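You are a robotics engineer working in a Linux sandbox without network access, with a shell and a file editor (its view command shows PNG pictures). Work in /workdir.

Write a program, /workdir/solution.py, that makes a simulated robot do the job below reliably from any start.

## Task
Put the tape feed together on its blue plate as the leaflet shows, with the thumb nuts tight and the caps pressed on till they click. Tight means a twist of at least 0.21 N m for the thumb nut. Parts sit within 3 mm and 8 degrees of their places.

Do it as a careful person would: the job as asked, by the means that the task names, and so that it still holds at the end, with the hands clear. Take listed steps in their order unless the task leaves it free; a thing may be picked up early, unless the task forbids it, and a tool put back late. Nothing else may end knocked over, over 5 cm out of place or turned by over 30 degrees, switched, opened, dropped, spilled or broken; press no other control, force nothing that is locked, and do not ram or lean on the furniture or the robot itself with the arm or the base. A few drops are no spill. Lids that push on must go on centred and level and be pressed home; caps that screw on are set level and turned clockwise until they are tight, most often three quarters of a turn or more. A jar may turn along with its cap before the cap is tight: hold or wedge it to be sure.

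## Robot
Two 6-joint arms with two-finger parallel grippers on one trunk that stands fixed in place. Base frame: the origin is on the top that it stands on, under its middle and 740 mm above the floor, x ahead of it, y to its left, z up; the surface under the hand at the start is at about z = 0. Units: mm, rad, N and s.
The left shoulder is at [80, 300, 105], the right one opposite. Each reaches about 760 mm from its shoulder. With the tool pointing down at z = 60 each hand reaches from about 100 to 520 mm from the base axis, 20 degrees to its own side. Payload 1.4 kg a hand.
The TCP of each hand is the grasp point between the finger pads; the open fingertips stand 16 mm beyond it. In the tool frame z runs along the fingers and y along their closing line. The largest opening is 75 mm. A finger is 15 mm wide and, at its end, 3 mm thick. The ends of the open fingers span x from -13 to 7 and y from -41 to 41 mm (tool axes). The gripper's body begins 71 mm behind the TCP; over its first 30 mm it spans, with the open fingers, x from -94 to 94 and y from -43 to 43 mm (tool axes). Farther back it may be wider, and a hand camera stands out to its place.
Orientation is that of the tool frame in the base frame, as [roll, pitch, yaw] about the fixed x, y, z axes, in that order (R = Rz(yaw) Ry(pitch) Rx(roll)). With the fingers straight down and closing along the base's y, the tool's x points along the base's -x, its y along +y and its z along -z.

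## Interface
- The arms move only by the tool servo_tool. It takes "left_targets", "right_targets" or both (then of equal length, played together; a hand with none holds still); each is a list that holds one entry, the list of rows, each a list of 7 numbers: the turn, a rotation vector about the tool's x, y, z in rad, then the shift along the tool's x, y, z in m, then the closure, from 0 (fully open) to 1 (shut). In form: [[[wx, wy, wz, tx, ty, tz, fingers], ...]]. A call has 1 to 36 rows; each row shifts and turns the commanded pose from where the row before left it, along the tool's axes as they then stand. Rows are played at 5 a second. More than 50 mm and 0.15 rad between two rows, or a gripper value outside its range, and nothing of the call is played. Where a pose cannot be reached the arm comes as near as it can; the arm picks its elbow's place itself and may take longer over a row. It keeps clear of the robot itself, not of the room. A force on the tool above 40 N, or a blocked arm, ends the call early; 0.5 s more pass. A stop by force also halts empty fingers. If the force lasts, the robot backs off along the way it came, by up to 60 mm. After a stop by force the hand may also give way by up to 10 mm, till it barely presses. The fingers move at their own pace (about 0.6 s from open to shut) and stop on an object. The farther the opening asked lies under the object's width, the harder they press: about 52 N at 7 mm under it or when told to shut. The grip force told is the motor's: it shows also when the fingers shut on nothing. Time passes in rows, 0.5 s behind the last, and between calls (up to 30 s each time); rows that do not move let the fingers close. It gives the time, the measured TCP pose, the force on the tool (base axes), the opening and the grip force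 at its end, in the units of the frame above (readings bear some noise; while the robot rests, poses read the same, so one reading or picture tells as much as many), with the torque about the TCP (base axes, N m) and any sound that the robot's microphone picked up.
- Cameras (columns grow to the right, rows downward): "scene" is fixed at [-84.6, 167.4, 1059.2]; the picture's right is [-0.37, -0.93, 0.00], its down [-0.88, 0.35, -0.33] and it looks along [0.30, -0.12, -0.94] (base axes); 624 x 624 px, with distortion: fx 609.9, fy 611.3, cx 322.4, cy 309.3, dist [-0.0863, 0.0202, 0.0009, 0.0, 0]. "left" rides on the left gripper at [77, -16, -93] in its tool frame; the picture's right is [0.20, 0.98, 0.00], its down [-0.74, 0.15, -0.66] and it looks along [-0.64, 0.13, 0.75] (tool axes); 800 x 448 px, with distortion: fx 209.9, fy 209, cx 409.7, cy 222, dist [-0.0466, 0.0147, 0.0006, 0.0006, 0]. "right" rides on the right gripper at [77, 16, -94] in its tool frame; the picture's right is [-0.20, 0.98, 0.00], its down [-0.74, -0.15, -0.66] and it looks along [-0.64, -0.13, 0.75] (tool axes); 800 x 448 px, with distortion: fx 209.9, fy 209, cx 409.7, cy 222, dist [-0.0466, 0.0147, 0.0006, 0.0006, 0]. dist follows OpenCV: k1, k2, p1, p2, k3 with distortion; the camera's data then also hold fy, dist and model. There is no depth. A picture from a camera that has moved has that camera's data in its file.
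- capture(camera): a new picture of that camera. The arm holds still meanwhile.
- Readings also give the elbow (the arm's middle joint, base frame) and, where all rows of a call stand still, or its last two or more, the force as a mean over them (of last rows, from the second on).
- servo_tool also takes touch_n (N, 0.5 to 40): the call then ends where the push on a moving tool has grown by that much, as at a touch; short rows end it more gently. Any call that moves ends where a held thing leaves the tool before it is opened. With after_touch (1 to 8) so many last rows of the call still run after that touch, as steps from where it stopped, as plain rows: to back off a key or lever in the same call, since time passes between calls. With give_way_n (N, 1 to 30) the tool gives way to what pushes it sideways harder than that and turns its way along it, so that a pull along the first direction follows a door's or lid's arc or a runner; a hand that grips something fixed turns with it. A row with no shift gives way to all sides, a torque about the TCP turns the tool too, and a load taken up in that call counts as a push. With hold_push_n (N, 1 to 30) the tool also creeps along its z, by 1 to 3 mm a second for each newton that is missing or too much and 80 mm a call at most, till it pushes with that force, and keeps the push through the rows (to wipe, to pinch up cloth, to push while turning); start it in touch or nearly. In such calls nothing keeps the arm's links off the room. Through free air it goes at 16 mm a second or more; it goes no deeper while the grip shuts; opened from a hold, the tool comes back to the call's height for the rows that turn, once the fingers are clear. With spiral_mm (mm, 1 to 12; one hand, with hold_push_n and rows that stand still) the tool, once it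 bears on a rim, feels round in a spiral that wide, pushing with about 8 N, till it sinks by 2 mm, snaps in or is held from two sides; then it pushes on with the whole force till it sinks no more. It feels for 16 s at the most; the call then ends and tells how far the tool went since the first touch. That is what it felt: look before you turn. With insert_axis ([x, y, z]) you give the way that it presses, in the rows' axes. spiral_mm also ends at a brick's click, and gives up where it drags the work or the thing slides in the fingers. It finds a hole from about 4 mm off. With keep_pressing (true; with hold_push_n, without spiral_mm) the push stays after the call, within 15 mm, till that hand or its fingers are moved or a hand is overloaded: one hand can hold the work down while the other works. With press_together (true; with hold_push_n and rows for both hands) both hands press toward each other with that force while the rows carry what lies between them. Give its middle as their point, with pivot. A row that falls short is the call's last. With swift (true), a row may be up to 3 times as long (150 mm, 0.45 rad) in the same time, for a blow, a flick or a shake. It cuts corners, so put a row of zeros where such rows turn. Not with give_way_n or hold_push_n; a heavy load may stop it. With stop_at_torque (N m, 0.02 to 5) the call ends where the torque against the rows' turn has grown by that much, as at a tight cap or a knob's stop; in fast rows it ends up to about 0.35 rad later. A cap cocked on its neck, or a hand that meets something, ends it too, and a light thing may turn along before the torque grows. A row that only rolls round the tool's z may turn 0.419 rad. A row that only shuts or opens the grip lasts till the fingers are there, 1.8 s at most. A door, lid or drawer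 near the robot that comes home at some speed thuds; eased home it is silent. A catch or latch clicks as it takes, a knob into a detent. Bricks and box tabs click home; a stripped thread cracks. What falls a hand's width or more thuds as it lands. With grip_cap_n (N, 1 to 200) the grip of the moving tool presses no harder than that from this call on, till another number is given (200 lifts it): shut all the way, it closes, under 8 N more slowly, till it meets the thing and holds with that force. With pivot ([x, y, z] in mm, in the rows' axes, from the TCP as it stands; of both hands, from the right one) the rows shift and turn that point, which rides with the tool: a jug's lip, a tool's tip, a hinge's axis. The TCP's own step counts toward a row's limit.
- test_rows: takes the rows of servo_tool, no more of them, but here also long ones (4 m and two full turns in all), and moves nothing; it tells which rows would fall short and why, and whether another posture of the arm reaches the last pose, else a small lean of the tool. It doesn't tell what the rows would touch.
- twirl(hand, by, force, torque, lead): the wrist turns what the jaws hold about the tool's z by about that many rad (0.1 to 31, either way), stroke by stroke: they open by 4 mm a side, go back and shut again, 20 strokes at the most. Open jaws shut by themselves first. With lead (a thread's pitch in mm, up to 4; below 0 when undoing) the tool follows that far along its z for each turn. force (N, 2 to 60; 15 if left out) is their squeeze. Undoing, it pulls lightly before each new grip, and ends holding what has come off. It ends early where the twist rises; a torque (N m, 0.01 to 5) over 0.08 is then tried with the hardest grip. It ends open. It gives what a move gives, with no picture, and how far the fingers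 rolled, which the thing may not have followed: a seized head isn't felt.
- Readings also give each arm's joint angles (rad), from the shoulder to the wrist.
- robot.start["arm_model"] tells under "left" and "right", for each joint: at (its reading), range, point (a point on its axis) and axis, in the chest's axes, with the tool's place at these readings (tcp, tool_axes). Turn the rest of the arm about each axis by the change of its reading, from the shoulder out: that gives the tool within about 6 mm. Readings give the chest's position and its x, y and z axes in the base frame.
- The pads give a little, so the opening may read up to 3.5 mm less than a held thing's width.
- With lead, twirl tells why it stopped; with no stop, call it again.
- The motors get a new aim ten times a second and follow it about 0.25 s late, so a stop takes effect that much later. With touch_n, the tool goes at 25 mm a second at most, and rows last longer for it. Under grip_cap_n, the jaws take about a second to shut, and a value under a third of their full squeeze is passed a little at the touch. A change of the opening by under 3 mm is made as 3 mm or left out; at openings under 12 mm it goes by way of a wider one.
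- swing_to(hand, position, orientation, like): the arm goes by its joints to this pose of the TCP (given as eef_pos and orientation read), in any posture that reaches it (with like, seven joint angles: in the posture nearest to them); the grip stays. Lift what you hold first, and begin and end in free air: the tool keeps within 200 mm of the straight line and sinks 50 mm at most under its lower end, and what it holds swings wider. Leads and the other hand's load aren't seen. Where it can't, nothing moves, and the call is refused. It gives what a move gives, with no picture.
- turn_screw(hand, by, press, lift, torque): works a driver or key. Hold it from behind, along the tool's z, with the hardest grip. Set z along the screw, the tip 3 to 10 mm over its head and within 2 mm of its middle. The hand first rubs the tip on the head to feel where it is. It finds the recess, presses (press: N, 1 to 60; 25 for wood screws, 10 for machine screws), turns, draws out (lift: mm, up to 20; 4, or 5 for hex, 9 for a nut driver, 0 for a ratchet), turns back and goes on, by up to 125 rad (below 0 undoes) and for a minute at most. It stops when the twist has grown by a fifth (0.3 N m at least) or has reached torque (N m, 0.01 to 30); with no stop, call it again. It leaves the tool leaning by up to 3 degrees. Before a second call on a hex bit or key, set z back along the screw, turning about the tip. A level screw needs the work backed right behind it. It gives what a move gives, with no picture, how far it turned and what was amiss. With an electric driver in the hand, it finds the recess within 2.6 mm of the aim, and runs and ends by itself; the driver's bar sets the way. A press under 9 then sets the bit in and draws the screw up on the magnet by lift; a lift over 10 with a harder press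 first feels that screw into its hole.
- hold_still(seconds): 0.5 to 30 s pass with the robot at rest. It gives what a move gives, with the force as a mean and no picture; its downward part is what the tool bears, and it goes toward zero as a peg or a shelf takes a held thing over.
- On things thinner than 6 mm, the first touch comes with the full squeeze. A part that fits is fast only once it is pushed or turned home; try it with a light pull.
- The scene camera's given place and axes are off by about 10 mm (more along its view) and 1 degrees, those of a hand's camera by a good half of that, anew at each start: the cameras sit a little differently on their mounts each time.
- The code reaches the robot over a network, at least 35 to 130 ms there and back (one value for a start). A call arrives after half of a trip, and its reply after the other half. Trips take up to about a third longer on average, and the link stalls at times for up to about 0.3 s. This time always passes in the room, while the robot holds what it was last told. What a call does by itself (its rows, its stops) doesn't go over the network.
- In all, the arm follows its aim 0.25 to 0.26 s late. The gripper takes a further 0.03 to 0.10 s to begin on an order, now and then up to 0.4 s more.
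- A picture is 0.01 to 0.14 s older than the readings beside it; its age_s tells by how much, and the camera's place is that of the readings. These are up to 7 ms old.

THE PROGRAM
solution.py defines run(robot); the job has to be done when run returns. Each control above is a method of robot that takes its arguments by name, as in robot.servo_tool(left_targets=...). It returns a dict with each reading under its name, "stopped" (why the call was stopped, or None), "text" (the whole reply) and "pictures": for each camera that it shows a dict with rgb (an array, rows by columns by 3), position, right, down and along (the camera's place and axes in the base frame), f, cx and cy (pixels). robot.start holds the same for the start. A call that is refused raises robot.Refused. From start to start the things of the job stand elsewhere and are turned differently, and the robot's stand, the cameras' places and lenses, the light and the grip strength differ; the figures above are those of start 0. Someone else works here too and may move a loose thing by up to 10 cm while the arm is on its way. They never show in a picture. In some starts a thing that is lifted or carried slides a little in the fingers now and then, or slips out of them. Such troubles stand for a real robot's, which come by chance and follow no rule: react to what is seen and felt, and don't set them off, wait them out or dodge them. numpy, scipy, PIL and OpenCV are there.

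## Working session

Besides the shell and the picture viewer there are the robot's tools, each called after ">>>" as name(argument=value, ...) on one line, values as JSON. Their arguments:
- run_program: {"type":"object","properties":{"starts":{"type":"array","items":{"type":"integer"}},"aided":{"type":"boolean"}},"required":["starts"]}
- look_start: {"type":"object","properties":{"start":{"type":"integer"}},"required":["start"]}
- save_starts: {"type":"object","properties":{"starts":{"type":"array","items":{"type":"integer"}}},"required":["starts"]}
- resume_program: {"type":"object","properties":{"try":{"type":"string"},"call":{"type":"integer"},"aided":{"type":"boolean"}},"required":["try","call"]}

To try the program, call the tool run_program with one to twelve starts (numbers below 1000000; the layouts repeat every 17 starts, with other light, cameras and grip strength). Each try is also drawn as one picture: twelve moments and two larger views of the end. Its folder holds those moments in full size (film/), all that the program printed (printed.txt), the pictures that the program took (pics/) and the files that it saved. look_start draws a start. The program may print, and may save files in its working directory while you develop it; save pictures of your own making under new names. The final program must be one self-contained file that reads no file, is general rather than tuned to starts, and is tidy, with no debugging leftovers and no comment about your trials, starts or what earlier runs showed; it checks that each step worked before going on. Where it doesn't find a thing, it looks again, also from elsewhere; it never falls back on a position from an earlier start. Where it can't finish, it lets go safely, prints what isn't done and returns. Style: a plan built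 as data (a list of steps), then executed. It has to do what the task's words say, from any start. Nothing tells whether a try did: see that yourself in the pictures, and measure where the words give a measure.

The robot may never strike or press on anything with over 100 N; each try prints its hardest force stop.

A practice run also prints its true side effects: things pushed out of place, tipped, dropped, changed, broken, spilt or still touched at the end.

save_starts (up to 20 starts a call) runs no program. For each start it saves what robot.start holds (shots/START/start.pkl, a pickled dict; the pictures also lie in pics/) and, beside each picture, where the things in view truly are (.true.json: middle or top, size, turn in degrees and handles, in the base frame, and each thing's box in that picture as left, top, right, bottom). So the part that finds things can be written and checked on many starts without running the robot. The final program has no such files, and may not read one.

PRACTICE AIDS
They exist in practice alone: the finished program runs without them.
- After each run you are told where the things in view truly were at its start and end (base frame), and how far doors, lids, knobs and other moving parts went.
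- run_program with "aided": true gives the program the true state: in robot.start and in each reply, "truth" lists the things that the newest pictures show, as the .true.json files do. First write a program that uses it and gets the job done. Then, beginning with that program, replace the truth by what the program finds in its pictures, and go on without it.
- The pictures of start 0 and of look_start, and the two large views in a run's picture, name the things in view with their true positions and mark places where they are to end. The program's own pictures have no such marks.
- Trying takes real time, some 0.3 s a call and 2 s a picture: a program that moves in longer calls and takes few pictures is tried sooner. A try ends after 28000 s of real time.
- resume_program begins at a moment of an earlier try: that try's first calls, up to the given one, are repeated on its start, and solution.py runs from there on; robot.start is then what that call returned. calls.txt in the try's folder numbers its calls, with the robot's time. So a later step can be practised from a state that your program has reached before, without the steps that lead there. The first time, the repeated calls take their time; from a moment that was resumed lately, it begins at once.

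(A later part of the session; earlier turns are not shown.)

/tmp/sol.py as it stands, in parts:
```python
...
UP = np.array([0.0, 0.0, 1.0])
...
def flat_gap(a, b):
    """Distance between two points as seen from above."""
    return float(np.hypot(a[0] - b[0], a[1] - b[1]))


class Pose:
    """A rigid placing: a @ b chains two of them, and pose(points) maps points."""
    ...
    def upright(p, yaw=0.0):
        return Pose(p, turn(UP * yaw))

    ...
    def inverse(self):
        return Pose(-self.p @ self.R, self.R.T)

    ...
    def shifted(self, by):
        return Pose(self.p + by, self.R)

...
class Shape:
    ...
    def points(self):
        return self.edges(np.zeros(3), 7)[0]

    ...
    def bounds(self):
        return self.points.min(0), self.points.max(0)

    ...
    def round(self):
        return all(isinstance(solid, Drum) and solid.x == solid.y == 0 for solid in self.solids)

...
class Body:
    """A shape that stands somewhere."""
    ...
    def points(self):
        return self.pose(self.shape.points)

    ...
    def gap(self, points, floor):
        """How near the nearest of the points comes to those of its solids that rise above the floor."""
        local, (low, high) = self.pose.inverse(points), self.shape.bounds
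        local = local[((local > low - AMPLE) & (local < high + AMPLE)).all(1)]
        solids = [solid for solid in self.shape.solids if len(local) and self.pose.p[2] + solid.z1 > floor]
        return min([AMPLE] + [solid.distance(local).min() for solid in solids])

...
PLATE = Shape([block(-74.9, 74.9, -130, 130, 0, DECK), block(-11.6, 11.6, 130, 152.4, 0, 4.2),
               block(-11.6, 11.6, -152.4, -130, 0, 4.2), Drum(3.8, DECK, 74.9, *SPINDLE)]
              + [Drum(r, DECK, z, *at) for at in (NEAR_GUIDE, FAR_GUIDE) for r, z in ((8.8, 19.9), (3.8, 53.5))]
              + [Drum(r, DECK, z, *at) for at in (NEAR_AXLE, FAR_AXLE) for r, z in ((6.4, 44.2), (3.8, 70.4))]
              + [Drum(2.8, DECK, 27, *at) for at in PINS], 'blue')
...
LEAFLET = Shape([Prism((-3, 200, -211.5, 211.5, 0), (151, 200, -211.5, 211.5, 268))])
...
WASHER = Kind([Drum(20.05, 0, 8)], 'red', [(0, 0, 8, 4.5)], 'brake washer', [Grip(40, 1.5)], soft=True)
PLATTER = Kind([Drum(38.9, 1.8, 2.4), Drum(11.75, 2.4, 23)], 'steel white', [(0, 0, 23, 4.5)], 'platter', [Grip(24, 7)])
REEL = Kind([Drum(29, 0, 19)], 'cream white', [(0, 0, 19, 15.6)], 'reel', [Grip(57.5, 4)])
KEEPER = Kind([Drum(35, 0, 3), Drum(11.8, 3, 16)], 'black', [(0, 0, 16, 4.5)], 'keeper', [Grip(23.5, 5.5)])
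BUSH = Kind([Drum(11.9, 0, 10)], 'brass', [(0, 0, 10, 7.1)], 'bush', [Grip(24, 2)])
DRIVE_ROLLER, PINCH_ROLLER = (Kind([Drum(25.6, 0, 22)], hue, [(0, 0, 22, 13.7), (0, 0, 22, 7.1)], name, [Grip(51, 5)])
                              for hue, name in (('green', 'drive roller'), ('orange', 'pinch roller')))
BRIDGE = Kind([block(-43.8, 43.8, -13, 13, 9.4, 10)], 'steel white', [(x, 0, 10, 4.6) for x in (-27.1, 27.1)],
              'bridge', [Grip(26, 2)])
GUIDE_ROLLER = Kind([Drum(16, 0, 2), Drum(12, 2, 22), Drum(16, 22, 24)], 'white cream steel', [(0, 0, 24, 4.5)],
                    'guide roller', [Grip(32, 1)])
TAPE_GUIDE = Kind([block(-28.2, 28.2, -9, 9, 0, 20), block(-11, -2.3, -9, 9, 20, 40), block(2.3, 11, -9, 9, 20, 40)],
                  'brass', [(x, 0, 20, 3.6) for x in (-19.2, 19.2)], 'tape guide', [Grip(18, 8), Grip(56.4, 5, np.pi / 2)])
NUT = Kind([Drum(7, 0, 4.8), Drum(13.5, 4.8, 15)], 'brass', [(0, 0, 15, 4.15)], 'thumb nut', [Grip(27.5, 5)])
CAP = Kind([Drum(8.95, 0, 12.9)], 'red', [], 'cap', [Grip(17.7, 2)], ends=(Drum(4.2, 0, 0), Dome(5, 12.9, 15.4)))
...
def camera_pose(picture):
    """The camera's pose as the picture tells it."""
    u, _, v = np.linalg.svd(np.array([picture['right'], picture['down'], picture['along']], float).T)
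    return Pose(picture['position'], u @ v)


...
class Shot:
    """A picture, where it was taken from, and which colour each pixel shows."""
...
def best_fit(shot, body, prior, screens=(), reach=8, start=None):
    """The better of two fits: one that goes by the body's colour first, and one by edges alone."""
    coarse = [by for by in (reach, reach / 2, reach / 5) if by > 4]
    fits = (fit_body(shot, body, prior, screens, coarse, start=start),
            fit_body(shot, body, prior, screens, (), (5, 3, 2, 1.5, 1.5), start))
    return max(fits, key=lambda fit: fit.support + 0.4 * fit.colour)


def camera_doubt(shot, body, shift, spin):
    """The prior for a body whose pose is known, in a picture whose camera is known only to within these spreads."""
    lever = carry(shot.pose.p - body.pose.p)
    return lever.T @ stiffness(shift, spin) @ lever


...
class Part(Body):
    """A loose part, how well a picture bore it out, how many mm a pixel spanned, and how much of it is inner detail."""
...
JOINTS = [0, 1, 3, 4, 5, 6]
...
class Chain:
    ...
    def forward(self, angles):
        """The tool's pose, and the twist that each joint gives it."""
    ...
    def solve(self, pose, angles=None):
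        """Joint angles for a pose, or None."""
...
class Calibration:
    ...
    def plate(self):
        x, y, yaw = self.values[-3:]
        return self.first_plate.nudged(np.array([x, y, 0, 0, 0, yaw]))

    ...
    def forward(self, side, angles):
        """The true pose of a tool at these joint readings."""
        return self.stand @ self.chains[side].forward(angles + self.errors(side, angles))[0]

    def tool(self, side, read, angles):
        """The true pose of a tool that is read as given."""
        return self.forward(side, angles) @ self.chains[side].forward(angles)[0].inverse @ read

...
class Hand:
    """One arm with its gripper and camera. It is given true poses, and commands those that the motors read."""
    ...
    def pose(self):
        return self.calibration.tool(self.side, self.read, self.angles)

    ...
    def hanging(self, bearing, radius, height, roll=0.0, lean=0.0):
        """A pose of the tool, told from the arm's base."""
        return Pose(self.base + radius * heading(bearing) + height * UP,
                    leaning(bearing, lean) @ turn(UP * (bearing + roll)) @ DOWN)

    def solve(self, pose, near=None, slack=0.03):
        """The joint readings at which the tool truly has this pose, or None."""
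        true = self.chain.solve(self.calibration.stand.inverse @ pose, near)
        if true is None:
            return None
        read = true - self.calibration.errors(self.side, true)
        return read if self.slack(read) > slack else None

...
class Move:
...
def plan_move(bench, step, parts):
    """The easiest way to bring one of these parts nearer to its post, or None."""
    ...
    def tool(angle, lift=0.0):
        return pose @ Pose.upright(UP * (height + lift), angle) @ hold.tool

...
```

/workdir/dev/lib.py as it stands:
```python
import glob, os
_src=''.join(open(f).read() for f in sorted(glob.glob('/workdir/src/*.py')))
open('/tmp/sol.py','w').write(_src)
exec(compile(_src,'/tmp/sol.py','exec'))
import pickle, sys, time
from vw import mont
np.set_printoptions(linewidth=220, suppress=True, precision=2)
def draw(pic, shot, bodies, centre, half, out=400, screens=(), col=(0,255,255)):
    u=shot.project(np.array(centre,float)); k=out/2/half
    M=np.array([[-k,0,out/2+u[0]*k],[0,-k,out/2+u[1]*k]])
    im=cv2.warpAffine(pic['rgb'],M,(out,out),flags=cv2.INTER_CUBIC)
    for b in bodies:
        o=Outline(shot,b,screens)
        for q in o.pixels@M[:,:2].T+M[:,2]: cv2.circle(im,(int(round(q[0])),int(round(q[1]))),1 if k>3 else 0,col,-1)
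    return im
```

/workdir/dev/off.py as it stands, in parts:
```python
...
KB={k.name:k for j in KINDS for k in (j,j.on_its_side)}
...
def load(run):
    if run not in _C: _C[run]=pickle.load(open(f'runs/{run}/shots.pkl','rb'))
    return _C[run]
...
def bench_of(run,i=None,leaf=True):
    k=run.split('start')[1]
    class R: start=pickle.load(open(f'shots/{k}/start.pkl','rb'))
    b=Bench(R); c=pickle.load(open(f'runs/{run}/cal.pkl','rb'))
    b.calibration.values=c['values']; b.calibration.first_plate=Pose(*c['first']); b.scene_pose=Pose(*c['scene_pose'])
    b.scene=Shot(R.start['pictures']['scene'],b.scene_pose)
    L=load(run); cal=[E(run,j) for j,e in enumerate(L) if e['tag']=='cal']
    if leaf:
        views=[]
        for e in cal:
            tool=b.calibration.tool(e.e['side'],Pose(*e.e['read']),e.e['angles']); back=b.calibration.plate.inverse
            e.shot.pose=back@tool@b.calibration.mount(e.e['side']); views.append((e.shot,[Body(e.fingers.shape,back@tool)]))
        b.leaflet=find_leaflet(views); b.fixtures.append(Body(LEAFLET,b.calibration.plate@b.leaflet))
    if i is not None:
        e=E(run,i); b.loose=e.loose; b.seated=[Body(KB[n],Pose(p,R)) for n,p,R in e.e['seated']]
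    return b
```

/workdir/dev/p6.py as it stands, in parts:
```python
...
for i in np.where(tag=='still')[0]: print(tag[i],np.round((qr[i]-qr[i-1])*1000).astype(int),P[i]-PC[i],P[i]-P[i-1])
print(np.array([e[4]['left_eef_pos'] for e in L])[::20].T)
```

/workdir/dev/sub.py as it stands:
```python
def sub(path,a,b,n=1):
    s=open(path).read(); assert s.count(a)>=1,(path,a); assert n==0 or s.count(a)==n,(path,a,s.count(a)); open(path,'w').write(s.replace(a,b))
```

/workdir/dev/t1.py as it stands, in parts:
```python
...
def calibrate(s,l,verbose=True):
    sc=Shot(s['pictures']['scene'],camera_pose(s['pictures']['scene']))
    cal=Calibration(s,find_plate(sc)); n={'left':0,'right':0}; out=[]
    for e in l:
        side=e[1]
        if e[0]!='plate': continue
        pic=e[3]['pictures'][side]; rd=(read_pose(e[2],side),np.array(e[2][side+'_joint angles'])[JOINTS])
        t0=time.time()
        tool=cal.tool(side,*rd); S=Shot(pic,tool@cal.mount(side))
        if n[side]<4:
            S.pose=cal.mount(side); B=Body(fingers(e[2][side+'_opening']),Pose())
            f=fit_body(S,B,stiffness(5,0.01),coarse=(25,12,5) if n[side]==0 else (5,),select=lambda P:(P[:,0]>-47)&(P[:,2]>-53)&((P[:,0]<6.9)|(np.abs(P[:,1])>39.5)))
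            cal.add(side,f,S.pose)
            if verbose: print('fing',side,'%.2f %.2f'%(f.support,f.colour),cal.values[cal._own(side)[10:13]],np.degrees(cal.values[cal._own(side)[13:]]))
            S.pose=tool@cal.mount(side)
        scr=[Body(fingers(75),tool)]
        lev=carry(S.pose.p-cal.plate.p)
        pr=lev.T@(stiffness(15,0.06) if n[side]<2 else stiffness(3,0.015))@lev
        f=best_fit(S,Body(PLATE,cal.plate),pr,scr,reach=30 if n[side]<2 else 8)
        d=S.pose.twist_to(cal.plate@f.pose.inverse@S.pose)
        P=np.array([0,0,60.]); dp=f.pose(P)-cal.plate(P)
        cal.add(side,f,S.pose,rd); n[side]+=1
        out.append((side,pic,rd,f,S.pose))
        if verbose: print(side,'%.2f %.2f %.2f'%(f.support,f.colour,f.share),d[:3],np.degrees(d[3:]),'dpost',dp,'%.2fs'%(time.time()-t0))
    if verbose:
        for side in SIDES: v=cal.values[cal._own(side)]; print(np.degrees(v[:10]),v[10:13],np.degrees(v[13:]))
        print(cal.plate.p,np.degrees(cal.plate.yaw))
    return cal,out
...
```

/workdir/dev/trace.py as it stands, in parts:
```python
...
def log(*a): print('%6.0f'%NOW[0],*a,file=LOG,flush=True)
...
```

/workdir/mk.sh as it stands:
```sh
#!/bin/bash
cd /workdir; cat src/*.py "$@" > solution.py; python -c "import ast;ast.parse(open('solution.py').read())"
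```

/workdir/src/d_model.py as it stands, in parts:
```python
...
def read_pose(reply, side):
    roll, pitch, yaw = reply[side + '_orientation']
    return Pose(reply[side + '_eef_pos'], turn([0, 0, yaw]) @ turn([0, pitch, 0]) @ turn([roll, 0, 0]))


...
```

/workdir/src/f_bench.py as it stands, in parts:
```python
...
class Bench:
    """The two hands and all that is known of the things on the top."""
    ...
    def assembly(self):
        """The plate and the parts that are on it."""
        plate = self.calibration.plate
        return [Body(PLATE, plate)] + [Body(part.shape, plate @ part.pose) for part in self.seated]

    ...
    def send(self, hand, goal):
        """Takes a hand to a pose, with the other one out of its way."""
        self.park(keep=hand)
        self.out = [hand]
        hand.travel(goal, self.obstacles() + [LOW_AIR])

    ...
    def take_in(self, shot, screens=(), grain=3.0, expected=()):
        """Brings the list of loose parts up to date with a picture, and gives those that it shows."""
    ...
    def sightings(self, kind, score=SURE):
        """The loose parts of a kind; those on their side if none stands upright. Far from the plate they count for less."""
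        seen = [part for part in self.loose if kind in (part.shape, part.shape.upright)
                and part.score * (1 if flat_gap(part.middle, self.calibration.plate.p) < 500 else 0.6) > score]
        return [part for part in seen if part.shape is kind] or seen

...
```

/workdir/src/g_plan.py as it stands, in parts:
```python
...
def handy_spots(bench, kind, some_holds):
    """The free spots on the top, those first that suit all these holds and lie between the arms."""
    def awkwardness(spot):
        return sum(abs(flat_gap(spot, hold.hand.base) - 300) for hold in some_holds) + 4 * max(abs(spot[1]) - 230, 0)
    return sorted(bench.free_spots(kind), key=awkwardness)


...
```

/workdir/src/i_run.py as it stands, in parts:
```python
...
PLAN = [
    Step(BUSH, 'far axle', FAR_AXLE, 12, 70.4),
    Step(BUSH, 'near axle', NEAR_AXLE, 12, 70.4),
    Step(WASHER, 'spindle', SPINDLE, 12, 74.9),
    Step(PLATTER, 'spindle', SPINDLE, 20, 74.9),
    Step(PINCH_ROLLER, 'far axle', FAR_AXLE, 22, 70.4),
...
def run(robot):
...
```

View /workdir/runs/027_start31/film.png

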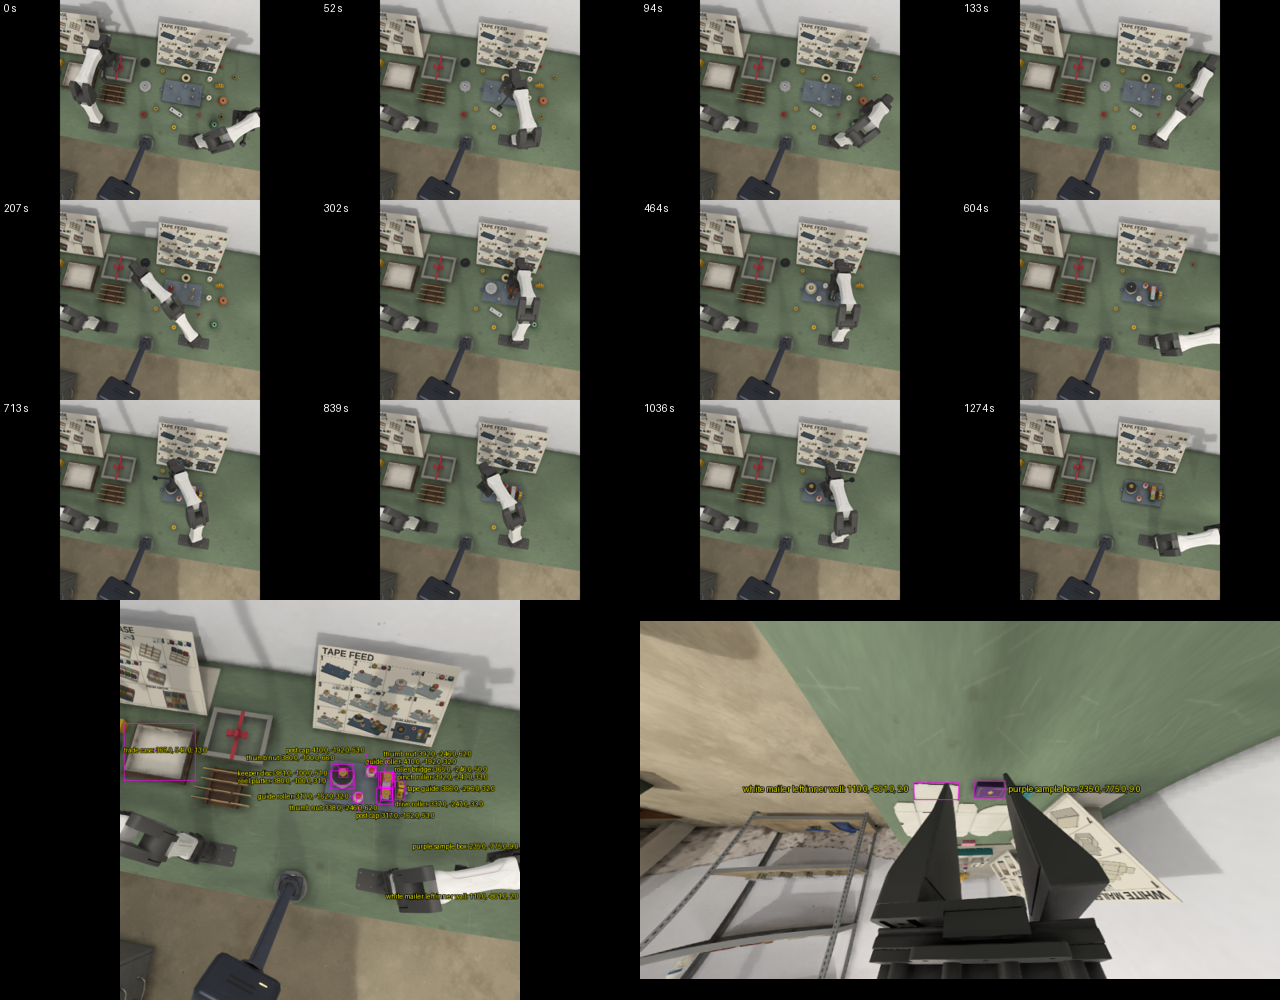

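```bash
cd /workdir && cat > /tmp/p.py <<'E'
import sys; sys.path.insert(0,'dev')
from sub import sub
sub('src/g_plan.py','''those first that suit all these holds and lie between the arms."""
    def awkwardness(spot):
        return sum(abs(flat_gap(spot, hold.hand.base) - 300) for hold in some_holds) + 4 * max(abs(spot[1]) - 230, 0)
''','''those first that suit all these holds and lie near the plate."""
    def awkwardness(spot):
        aside = max(abs(spot[1] - bench.calibration.plate.p[1]) - 230, 0)
        return sum(abs(flat_gap(spot, hold.hand.base) - 300) for hold in some_holds) + 4 * aside
''')
E
python /tmp/p.py; cat > dev/t35.py <<'E'
from off import *
import json
from multiprocessing import Pool
NAMES={'brake washer':WASHER,'reel platter':PLATTER,'small tape reel':REEL,'keeper disc':KEEPER,'roller bush':BUSH,'drive roller':DRIVE_ROLLER,'pinch roller':PINCH_ROLLER,'roller bridge':BRIDGE,'guide roller':GUIDE_ROLLER,'tape guide':TAPE_GUIDE,'thumb nut':NUT,'post cap':CAP}
def one(k):
    class R: start=pickle.load(open(f'shots/{k}/start.pkl','rb'))
    try: b=Bench(R)
    except Exception as e: return '%d FAIL %r'%(k,e)
    pic=R.start['pictures']['scene']; shot=Shot(pic,camera_pose(pic)); plate=b.assembly()[0]
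    y0=round((plate.pose.p[1]-19.4)/50)*50+19.4; true=Body(PLATE,Pose((365,y0,0)))
    f=best_fit(shot,true,camera_doubt(shot,true,12,0.017),(),12,plate.pose); sp=true.pose@f.pose.inverse@shot.pose
    first=plate.pose; b.calibration.first_plate=true.pose; b.take_in(Shot(pic,sp))
    T=[t for t in json.load(open(f'shots/{k}/pics/000_scene.true.json'))['things'] if t['name'] in NAMES]
    out=[]; used=set()
    for t in T:
        c=[p for p in b.loose if p.shape is NAMES[t['name']] and flat_gap(p.pose.p,t['centre'])<20]
        if not c or c[0].score<0.7: out.append('%s@%d,%d:%.2f'%(t['name'].split()[-1],*t['centre'][:2],c[0].score if c else 0))
        used|=set(map(id,c))
    fp=['%s@%.0f,%.0f:%.2f'%(p.shape.name,*p.pose.p[:2],p.score) for p in b.loose if id(p) not in used and p.score>0.6 and p.shape is not CAP]
    return '%d plate %s y%.2f sup %.2f | weak %s | false %s'%(k,(first.p-true.pose.p)[:2].round(),first.yaw,f.support,' '.join(out),' '.join(fp))
if __name__=='__main__':
    with Pool(4) as p:
        for r in p.map(one,range(int(sys.argv[1]),int(sys.argv[2]))): print(r)
E
nproc; python dev/t35.py 40 60
```

```text
2
40 plate [-9.  8.] y-0.00 sup 0.72 | weak  | false bridge@678,578:0.98
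41 plate [22. 10.] y-0.00 sup 0.74 | weak platter@197,330:0.00 disc@433,291:0.00 roller@440,-360:0.00 | false 
42 plate [ -1. -22.] y0.02 sup 0.80 | weak disc@492,296:0.00 bridge@362,-372:0.00 | false 
43 plate [-22.  -4.] y-0.01 sup 0.79 | weak disc@474,284:0.00 | false drive roller@355,925:0.62
44 plate [ 9. -9.] y-0.00 sup 0.73 | weak disc@466,282:0.00 bush@520,-329:0.00 | false bridge@635,626:0.67
45 plate [-21.  -2.] y-0.00 sup 0.75 | weak  | false 
46 plate [-65.  24.] y-0.00 sup 0.76 | weak washer@267,325:0.00 platter@106,107:0.00 reel@421,168:0.00 disc@243,225:0.00 bush@600,-269:0.00 bush@397,-122:0.00 roller@280,-210:0.00 roller@162,-82:0.00 bridge@423,25:0.00 roller@469,-284:0.00 roller@379,-336:0.00 guide@250,-401:0.00 nut@206,-207:0.00 nut@140,306:0.00 nut@194,43:0.00 cap@352,-149:0.00 | false drive roller@327,-213:0.98 guide roller@429,-343:1.00 keeper@289,226:0.95 bush@664,-278:0.97 brake washer@314,328:1.00 reel@474,171:0.91 bridge@475,25:1.00 thumb nut@251,-210:0.91 platter@150,106:0.93 pinch roller@206,-84:0.81 bush@449,-125:0.91 thumb nut@239,43:0.77
47 plate [12. 17.] y-0.00 sup 0.83 | weak roller@545,-328:0.00 | false bridge@676,624:0.70
48 plate [ -3. -23.] y0.01 sup 0.75 | weak  | false 
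49 plate [4. 3.] y0.01 sup 0.77 | weak disc@451,235:0.00 bridge@197,-368:0.00 | false 
50 plate [ 21. -18.] y-0.00 sup 0.88 | weak bush@479,-305:0.00 | false 
51 plate [-2. -4.] y-0.03 sup 0.80 | weak disc@464,294:0.00 bush@260,-160:0.66 roller@417,-405:0.42 guide@495,-343:0.00 | false 
52 plate [-21. -12.] y-0.00 sup 0.81 | weak disc@389,337:0.00 bush@357,-321:0.00 bridge@540,-316:0.00 | false 
53 plate [-30.   2.] y0.02 sup 0.90 | weak washer@439,169:0.00 | false 
54 plate [-3. 16.] y-0.00 sup 0.79 | weak washer@465,323:0.00 roller@455,-312:0.00 nut@494,262:0.00 | false 
55 plate [-73.   7.] y0.01 sup 0.81 | weak washer@174,140:0.00 platter@258,248:0.00 reel@439,81:0.00 disc@453,181:0.00 bush@264,-225:0.00 bush@358,-230:0.00 roller@207,-330:0.00 roller@191,-184:0.00 bridge@436,-136:0.00 roller@507,-387:0.00 roller@91,-56:0.00 guide@344,-377:0.00 nut@116,221:0.00 nut@293,160:0.00 nut@49,74:0.00 cap@288,-293:0.00 | false keeper@506,185:0.99 thumb nut@93,74:1.00 brake washer@220,141:1.00 reel@491,83:0.89 bridge@488,-138:1.00 guide roller@137,-57:1.00 platter@305,250:0.96 bush@408,-233:0.94 pinch roller@238,-186:0.84 bush@313,-227:0.91 thumb nut@341,162:0.81 thumb nut@161,222:0.80
56 plate [5. 4.] y-0.01 sup 0.72 | weak disc@463,289:0.00 bridge@533,-270:0.41 roller@317,-383:0.00 | false 
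57 plate [-9. -2.] y-0.01 sup 0.76 | weak  | false 
58 plate [ 3. -3.] y0.02 sup 0.84 | weak platter@197,330:0.00 disc@433,291:0.00 roller@440,-360:0.00 | false 
59 plate [-5. 15.] y-0.00 sup 0.84 | weak disc@492,296:0.00 | false 
```

```bash
cd /workdir && cat > dev/t36.py <<'E'
from off import *
import json
from t35 import NAMES
lay={}
for d in sorted(glob.glob('runs/0[12]*/log.txt')):
    k=int(d.split('start')[1].split('/')[0])%17
    for l in open(d):
        w=l.split()
        if len(w)>2 and w[1]=='plate' and w[2][0]=='[': lay.setdefault(k,{})['plate']=np.array(l.split('[')[1].split(']')[0].split(),float)
        if len(w)>2 and w[1]=='leaflet' and 'yaw' in l and k in lay: lay[k]['leaf']=np.array(l.split('[')[1].split(']')[0].split(),float)
out={}
for k in range(17):
    T=[]
    for s in (k,k+34,k+51):
        for f in glob.glob(f'shots/{s}/pics/000_*.true.json'):
            for t in json.load(open(f))['things']:
                if t['name'] in NAMES and all(flat_gap(t['centre'],u['centre'])>5 for u in T): T.append(t)
    P=lay[k]['plate']; P=np.array([round((P[0]-365)/50)*50+365,round((P[1]-19.4)/50)*50+19.4,0])
    B=[Body(NAMES[t['name']],Pose.upright((*t['centre'][:2],0),np.radians(t['yaw'])+np.pi/2)) for t in T]
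    g=lambda a,b:np.linalg.norm(a.points[:,None,:2]-b.points[None,:,:2],axis=2).min()
    gaps=sorted(g(a,b) for a,b in itertools.combinations(B,2)); pl=Body(PLATE,Pose(P))
    xy=np.array([b.pose.p[:2] for b in B]); st=pickle.load(open(f'shots/{k}/start.pkl','rb'))
    print(k,len(B),P[:2],lay[k].get('leaf',np.zeros(3))[:2].round(),'gaps',np.round(gaps[:3]),'plate %.0f'%min(g(b,pl) for b in B),'rel',(xy-P[:2]).min(0),(xy-P[:2]).max(0),'trunk %.0f'%min(np.hypot(*b.points[:,:2].T).min() for b in B),'ped %.0f'%min(np.hypot(*(b.points[:,:2]-(80,s*300)).T).min() for b in B for s in(1,-1)),'L',np.round(st['left_eef_pos']),'R',np.round(st['right_eef_pos']))
    out[k]=dict(plate=P,leaf=lay[k].get('leaf'),parts=[(b.shape.name,b.pose.p,b.pose.yaw) for b in B])
pickle.dump(out,open('dev/layouts.pkl','wb'))
import matplotlib; matplotlib.use('Agg'); import matplotlib.pyplot as plt
plt.figure(figsize=(11,7))
for k,v in out.items():
    for n,p,y in v['parts']: q=p-v['plate']; plt.text(-q[1],q[0],n[0]+n.split()[-1][1],fontsize=7,color='C%d'%(list(KB).index(n)//2%10))
plt.xlim(-450,500); plt.ylim(-320,320); plt.grid(); plt.savefig('v/a.png',dpi=90)
E
python dev/t36.py 2>&1 | tail -22
```

```text
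0 16 [365.   19.4] [178.   0.] gaps [26. 34. 40.] plate 12 rel [-254.  -424.4] [130.  285.6] trunk 105 ped 119 L [400. 296. 130.] R [ 400. -297.  130.]
1 16 [365.   69.4] [179.   1.] gaps [35. 49. 53.] plate 13 rel [-252.  -390.4] [175.  289.6] trunk 108 ped 56 L [400. 297. 117.] R [ 398. -296.  132.]
2 16 [365.  -80.6] [ 174. -109.] gaps [32. 33. 34.] plate 17 rel [-256.  -327.4] [115.  249.6] trunk 124 ped 76 L [400. 296. 130.] R [ 399. -298.  131.]
3 16 [365.   19.4] [178.   1.] gaps [22. 34. 34.] plate 6 rel [-175.  -379.4] [129.  303.6] trunk 174 ped 101 L [400. 297. 130.] R [ 399. -296.  131.]
4 16 [315.  -30.6] [0. 0.] gaps [37. 42. 46.] plate 18 rel [-266.  -356.4] [192.  278.6] trunk 75 ped 74 L [399. 297. 127.] R [ 400. -297.  131.]
5 16 [365.   19.4] [169.   2.] gaps [31. 42. 53.] plate 8 rel [-283.  -402.4] [168.  304.6] trunk 81 ped 113 L [400. 296. 118.] R [ 400. -297.  131.]
6 16 [365.  -30.6] [0. 0.] gaps [25. 35. 37.] plate 3 rel [-243.  -291.4] [274.  290.6] trunk 108 ped 102 L [400. 296. 130.] R [ 400. -297.  131.]
7 16 [365.   69.4] [179.   1.] gaps [21. 34. 40.] plate 20 rel [-222.  -429.4] [124.  274.6] trunk 137 ped 82 L [400. 297. 124.] R [ 400. -296.  131.]
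8 16 [365.   19.4] [179.   1.] gaps [29. 42. 48.] plate 11 rel [-263.  -391.4] [151.  276.6] trunk 123 ped 126 L [400. 297. 109.] R [ 400. -297.  131.]
9 16 [365.   19.4] [0. 0.] gaps [23. 33. 39.] plate 16 rel [-233.  -294.4] [193.  293.6] trunk 113 ped 74 L [399. 297. 130.] R [ 400. -297.  131.]
10 16 [365.   19.4] [183.  33.] gaps [38. 39. 40.] plate 9 rel [-193.  -348.4] [272.  304.6] trunk 168 ped 168 L [399. 296. 131.] R [ 399. -297.  131.]
11 16 [365.  -80.6] [0. 0.] gaps [31. 42. 45.] plate 2 rel [-179.  -444.4] [237.  267.6] trunk 194 ped 102 L [399. 297. 130.] R [ 171. -532.  131.]
12 16 [315.   19.4] [0. 0.] gaps [32. 35. 48.] plate 3 rel [-209.  -420.4] [285.  305.6] trunk 112 ped 47 L [399. 296. 130.] R [ 400. -297.  131.]
13 16 [365.   19.4] [0. 0.] gaps [31. 33. 41.] plate 18 rel [-263.  -347.4] [180.  224.6] trunk 109 ped 119 L [397. 296. 131.] R [ 400. -297.  131.]
14 16 [ 365.  -180.6] [179.   0.] gaps [36. 37. 55.] plate 1 rel [-235.  -342.4] [175.  289.6] trunk 166 ped 133 L [399. 297. 130.] R [ 175. -530.  130.]
15 16 [365.   19.4] [0. 0.] gaps [25. 26. 38.] plate 23 rel [-249.  -387.4] [127.  228.6] trunk 110 ped 99 L [399. 296. 131.] R [ 399. -297.  131.]
16 16 [365.  -80.6] [0. 0.] gaps [23. 24. 26.] plate 6 rel [-239.  -303.4] [149.  280.6] trunk 122 ped 83 L [400. 296. 131.] R [ 400. -297.  131.]
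Traceback (most recent call last):
  File "/workdir/dev/t36.py", line 26, in <module>
    import matplotlib; matplotlib.use('Agg'); import matplotlib.pyplot as plt
    ^^^^^^^^^^^^^^^^^
ModuleNotFoundError: No module named 'matplotlib'
```

```bash
cd /workdir && cat > dev/mc.py <<'E'
# Monte Carlo of the planner on made-up layouts
import os; os.environ['OMP_NUM_THREADS']=os.environ['OPENBLAS_NUM_THREADS']='1'
from off import *
from multiprocessing import Pool
cv2.setNumThreads(1)
LAY=pickle.load(open('dev/layouts.pkl','rb'))
POOL={}
LEFT=('brake washer','platter','reel','keeper')
grp=lambda n: 'L' if n in LEFT else 'N' if n=='thumb nut' else 'R'
for v in LAY.values():
    for n,p,y in v['parts']: POOL.setdefault(grp(n),[]).append(p-v['plate'])
RUNS=[d.split('/')[1] for d in sorted(glob.glob('runs/02[0-3]_*/cal.pkl'))]
RUNS=[r for r in RUNS if len(pickle.load(open(f'runs/{r}/cal.pkl','rb'))['values'])==38]
def gap2(a,b): return np.linalg.norm(a.points[:,None,:2]-b.points[None,:,:2],axis=2).min()
def put(hand,pose):
    a=hand.solve(pose,slack=-1); P=hand.chain.forward(a)[0]; R=P.R; s=hand.side
    hand.reply=dict(hand.reply); hand.reply[s+'_eef_pos']=P.p; hand.reply[s+'_orientation']=[np.arctan2(R[2,1],R[2,2]),-np.arcsin(R[2,0]),np.arctan2(R[1,0],R[0,0])]
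    q=np.zeros(7); q[JOINTS]=a; hand.reply[s+'_joint angles']=q; hand.reply[s+'_opening']=hand.asked; hand.command=P
def make(seed):
    rng=np.random.default_rng(seed); run=RUNS[seed%len(RUNS)]; k=run.split('start')[1]
    class R: start=pickle.load(open(f'shots/{k}/start.pkl','rb'))
    b=Bench(R); b.calibration.values=pickle.load(open(f'runs/{run}/cal.pkl','rb'))['values']; b.calibration.values[-3:]=0
    P=np.array([rng.choice([315,365,365,365,365,415]),19.4+50*rng.choice([-4,-3,-2,-2,-1,-1,0,0,0,0,1,1,2,3]),0]); b.calibration.first_plate=Pose(P)
    b.fixtures.append(Body(LEAFLET,Pose(P+[(178,0,0),(178,0,0),(174,-109,0),(183,33,0),(169,2,0)][rng.integers(5)])))
    class Scene:
        def from_above(s,h,p): return ((p[...,1]-P[1]<375)&(p[...,1]-P[1]>-540)&(p[...,0]>P[0]-330)).astype(float)
    b.scene=Scene()
    for step in sorted(PLAN,key=lambda s:-s.kind.bounds[1][0]):
        while 1:
            pool=POOL[grp(step.kind.name)]; p=P+pool[rng.integers(len(pool))]+np.r_[rng.uniform(-25,25,2),0]
            q=Part(step.kind,Pose.upright(p,rng.uniform(0,6.28)),1,1); pts=q.points*(1,1,0)+UP
            if (b.assembly()[0].gap(pts,-1)>2 and b.fixtures[3].gap(pts,-1)>8 and np.hypot(*pts[:,:2].T).min()>75 and min(np.hypot(*(pts[:,:2]-(80,s*300)).T).min() for s in (1,-1))>47
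                and all(flat_gap(p,o.pose.p)>120 or gap2(q,o)>21 and flat_gap(p,o.pose.p)>40 for o in b.loose)): b.loose.append(q); break
    for h in b.hands:
        h.play=lambda *a,**k:True
        put(h,h.hanging(1.25*h.outward,270,175,lean=0.3))
        def travel(goal,obs,h=h): Hand.travel(h,goal,obs); put(h,goal)
        h.travel=travel
    b.out=[]
    return b
def one(seed):
    b=make(seed); out=[]; P=b.calibration.plate.p
    for step in PLAN:
        done=False; where=None
        for n in range(6):
            parts=b.sightings(step.kind,.5); m=plan_move(b,step,parts) if parts else None
            if m is None: out.append('NOPLAN %s'%step.kind.name+str([p.pose.p[:2].round().astype(int).tolist() for p in parts])); break
            g=m.hold.grip; h=m.hold.hand; stage='in'
            try:
                h.asked=m.hold.wide; b.send(h,(m.source@m.hold.tool).shifted(UP*m.hold.hover)); b.loose.remove(m.part); stage='carry'
                h.load=Body(step.kind,m.hold.tool.inverse); h.asked=g.width; put(h,h.pose)
                b.send(h,(m.target@m.hold.tool).shifted(UP*(step.entry-step.seat+16 if m.final else m.hold.hover)))
            except Mishap as e:
                out.append('WAY(%s) %s%s'%(stage,step.kind.name,m.part.pose.p[:2].round().astype(int).tolist())); h.load=None
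                if m.part not in b.loose: b.loose.append(m.part)
                b.spurned.append((h,m.source@m.hold.tool,2.0)); continue
            h.load=None; h.asked=m.hold.narrow; put(h,h.pose)
            if m.cost>8 or (m.final and m.cost>5): out.append('%s%s%s c%.0f'%('' if m.final else 'relay ',step.kind.name,m.part.pose.p[:2].round().astype(int).tolist(),m.cost))
            if m.final: done=True; break
            b.loose.append(Part(step.kind,m.target,1,1))
        if not done:
            out.append('FAIL'); 
            if parts and parts[0] in b.loose: b.loose.remove(parts[0])
        b.seated.append(Body(step.kind,step.place))
    return '%d %s %s'%(seed,P[:2].astype(int).tolist(),'; '.join(out))
if __name__=='__main__':
    seeds=range(int(sys.argv[1]),int(sys.argv[2])) if sys.argv[1]!='s' else map(int,sys.argv[2:])
    with Pool(2) as p:
        for r in p.imap(one,seeds): print(r,flush=True)
E
time timeout 560 python dev/mc.py 0 24
```

```text
0 [415, 19] bridge[584, -361] c5
1 [365, 19] 
2 [415, -80] 
3 [365, -130] 
4 [365, 169] 
5 [365, 69] 
6 [365, 19] 
7 [415, 19] 
8 [365, -30] 
9 [365, 119] 
10 [365, 169] 
11 [315, -130] 
12 [365, -80] pinch roller[632, -356] c5
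13 [415, 119] 
14 [315, 69] 
15 [415, 19] tape guide[612, -365] c5
16 [365, 19] 
17 [365, 69] 
18 [415, -30] 
19 [365, -30] 
20 [415, -80] relay bush[683, -372] c9
21 [365, 69] 
22 [365, -30] 
23 [315, 19] 
real	4m6.598s
user	8m7.276s
sys	0m0.441s
```

```bash
cd /workdir && ./mk.sh dev/trace.py && (nohup nice python dev/mc.py 24 200 > /tmp/mc.txt 2>&1 &)
```

```text
(no output)
```

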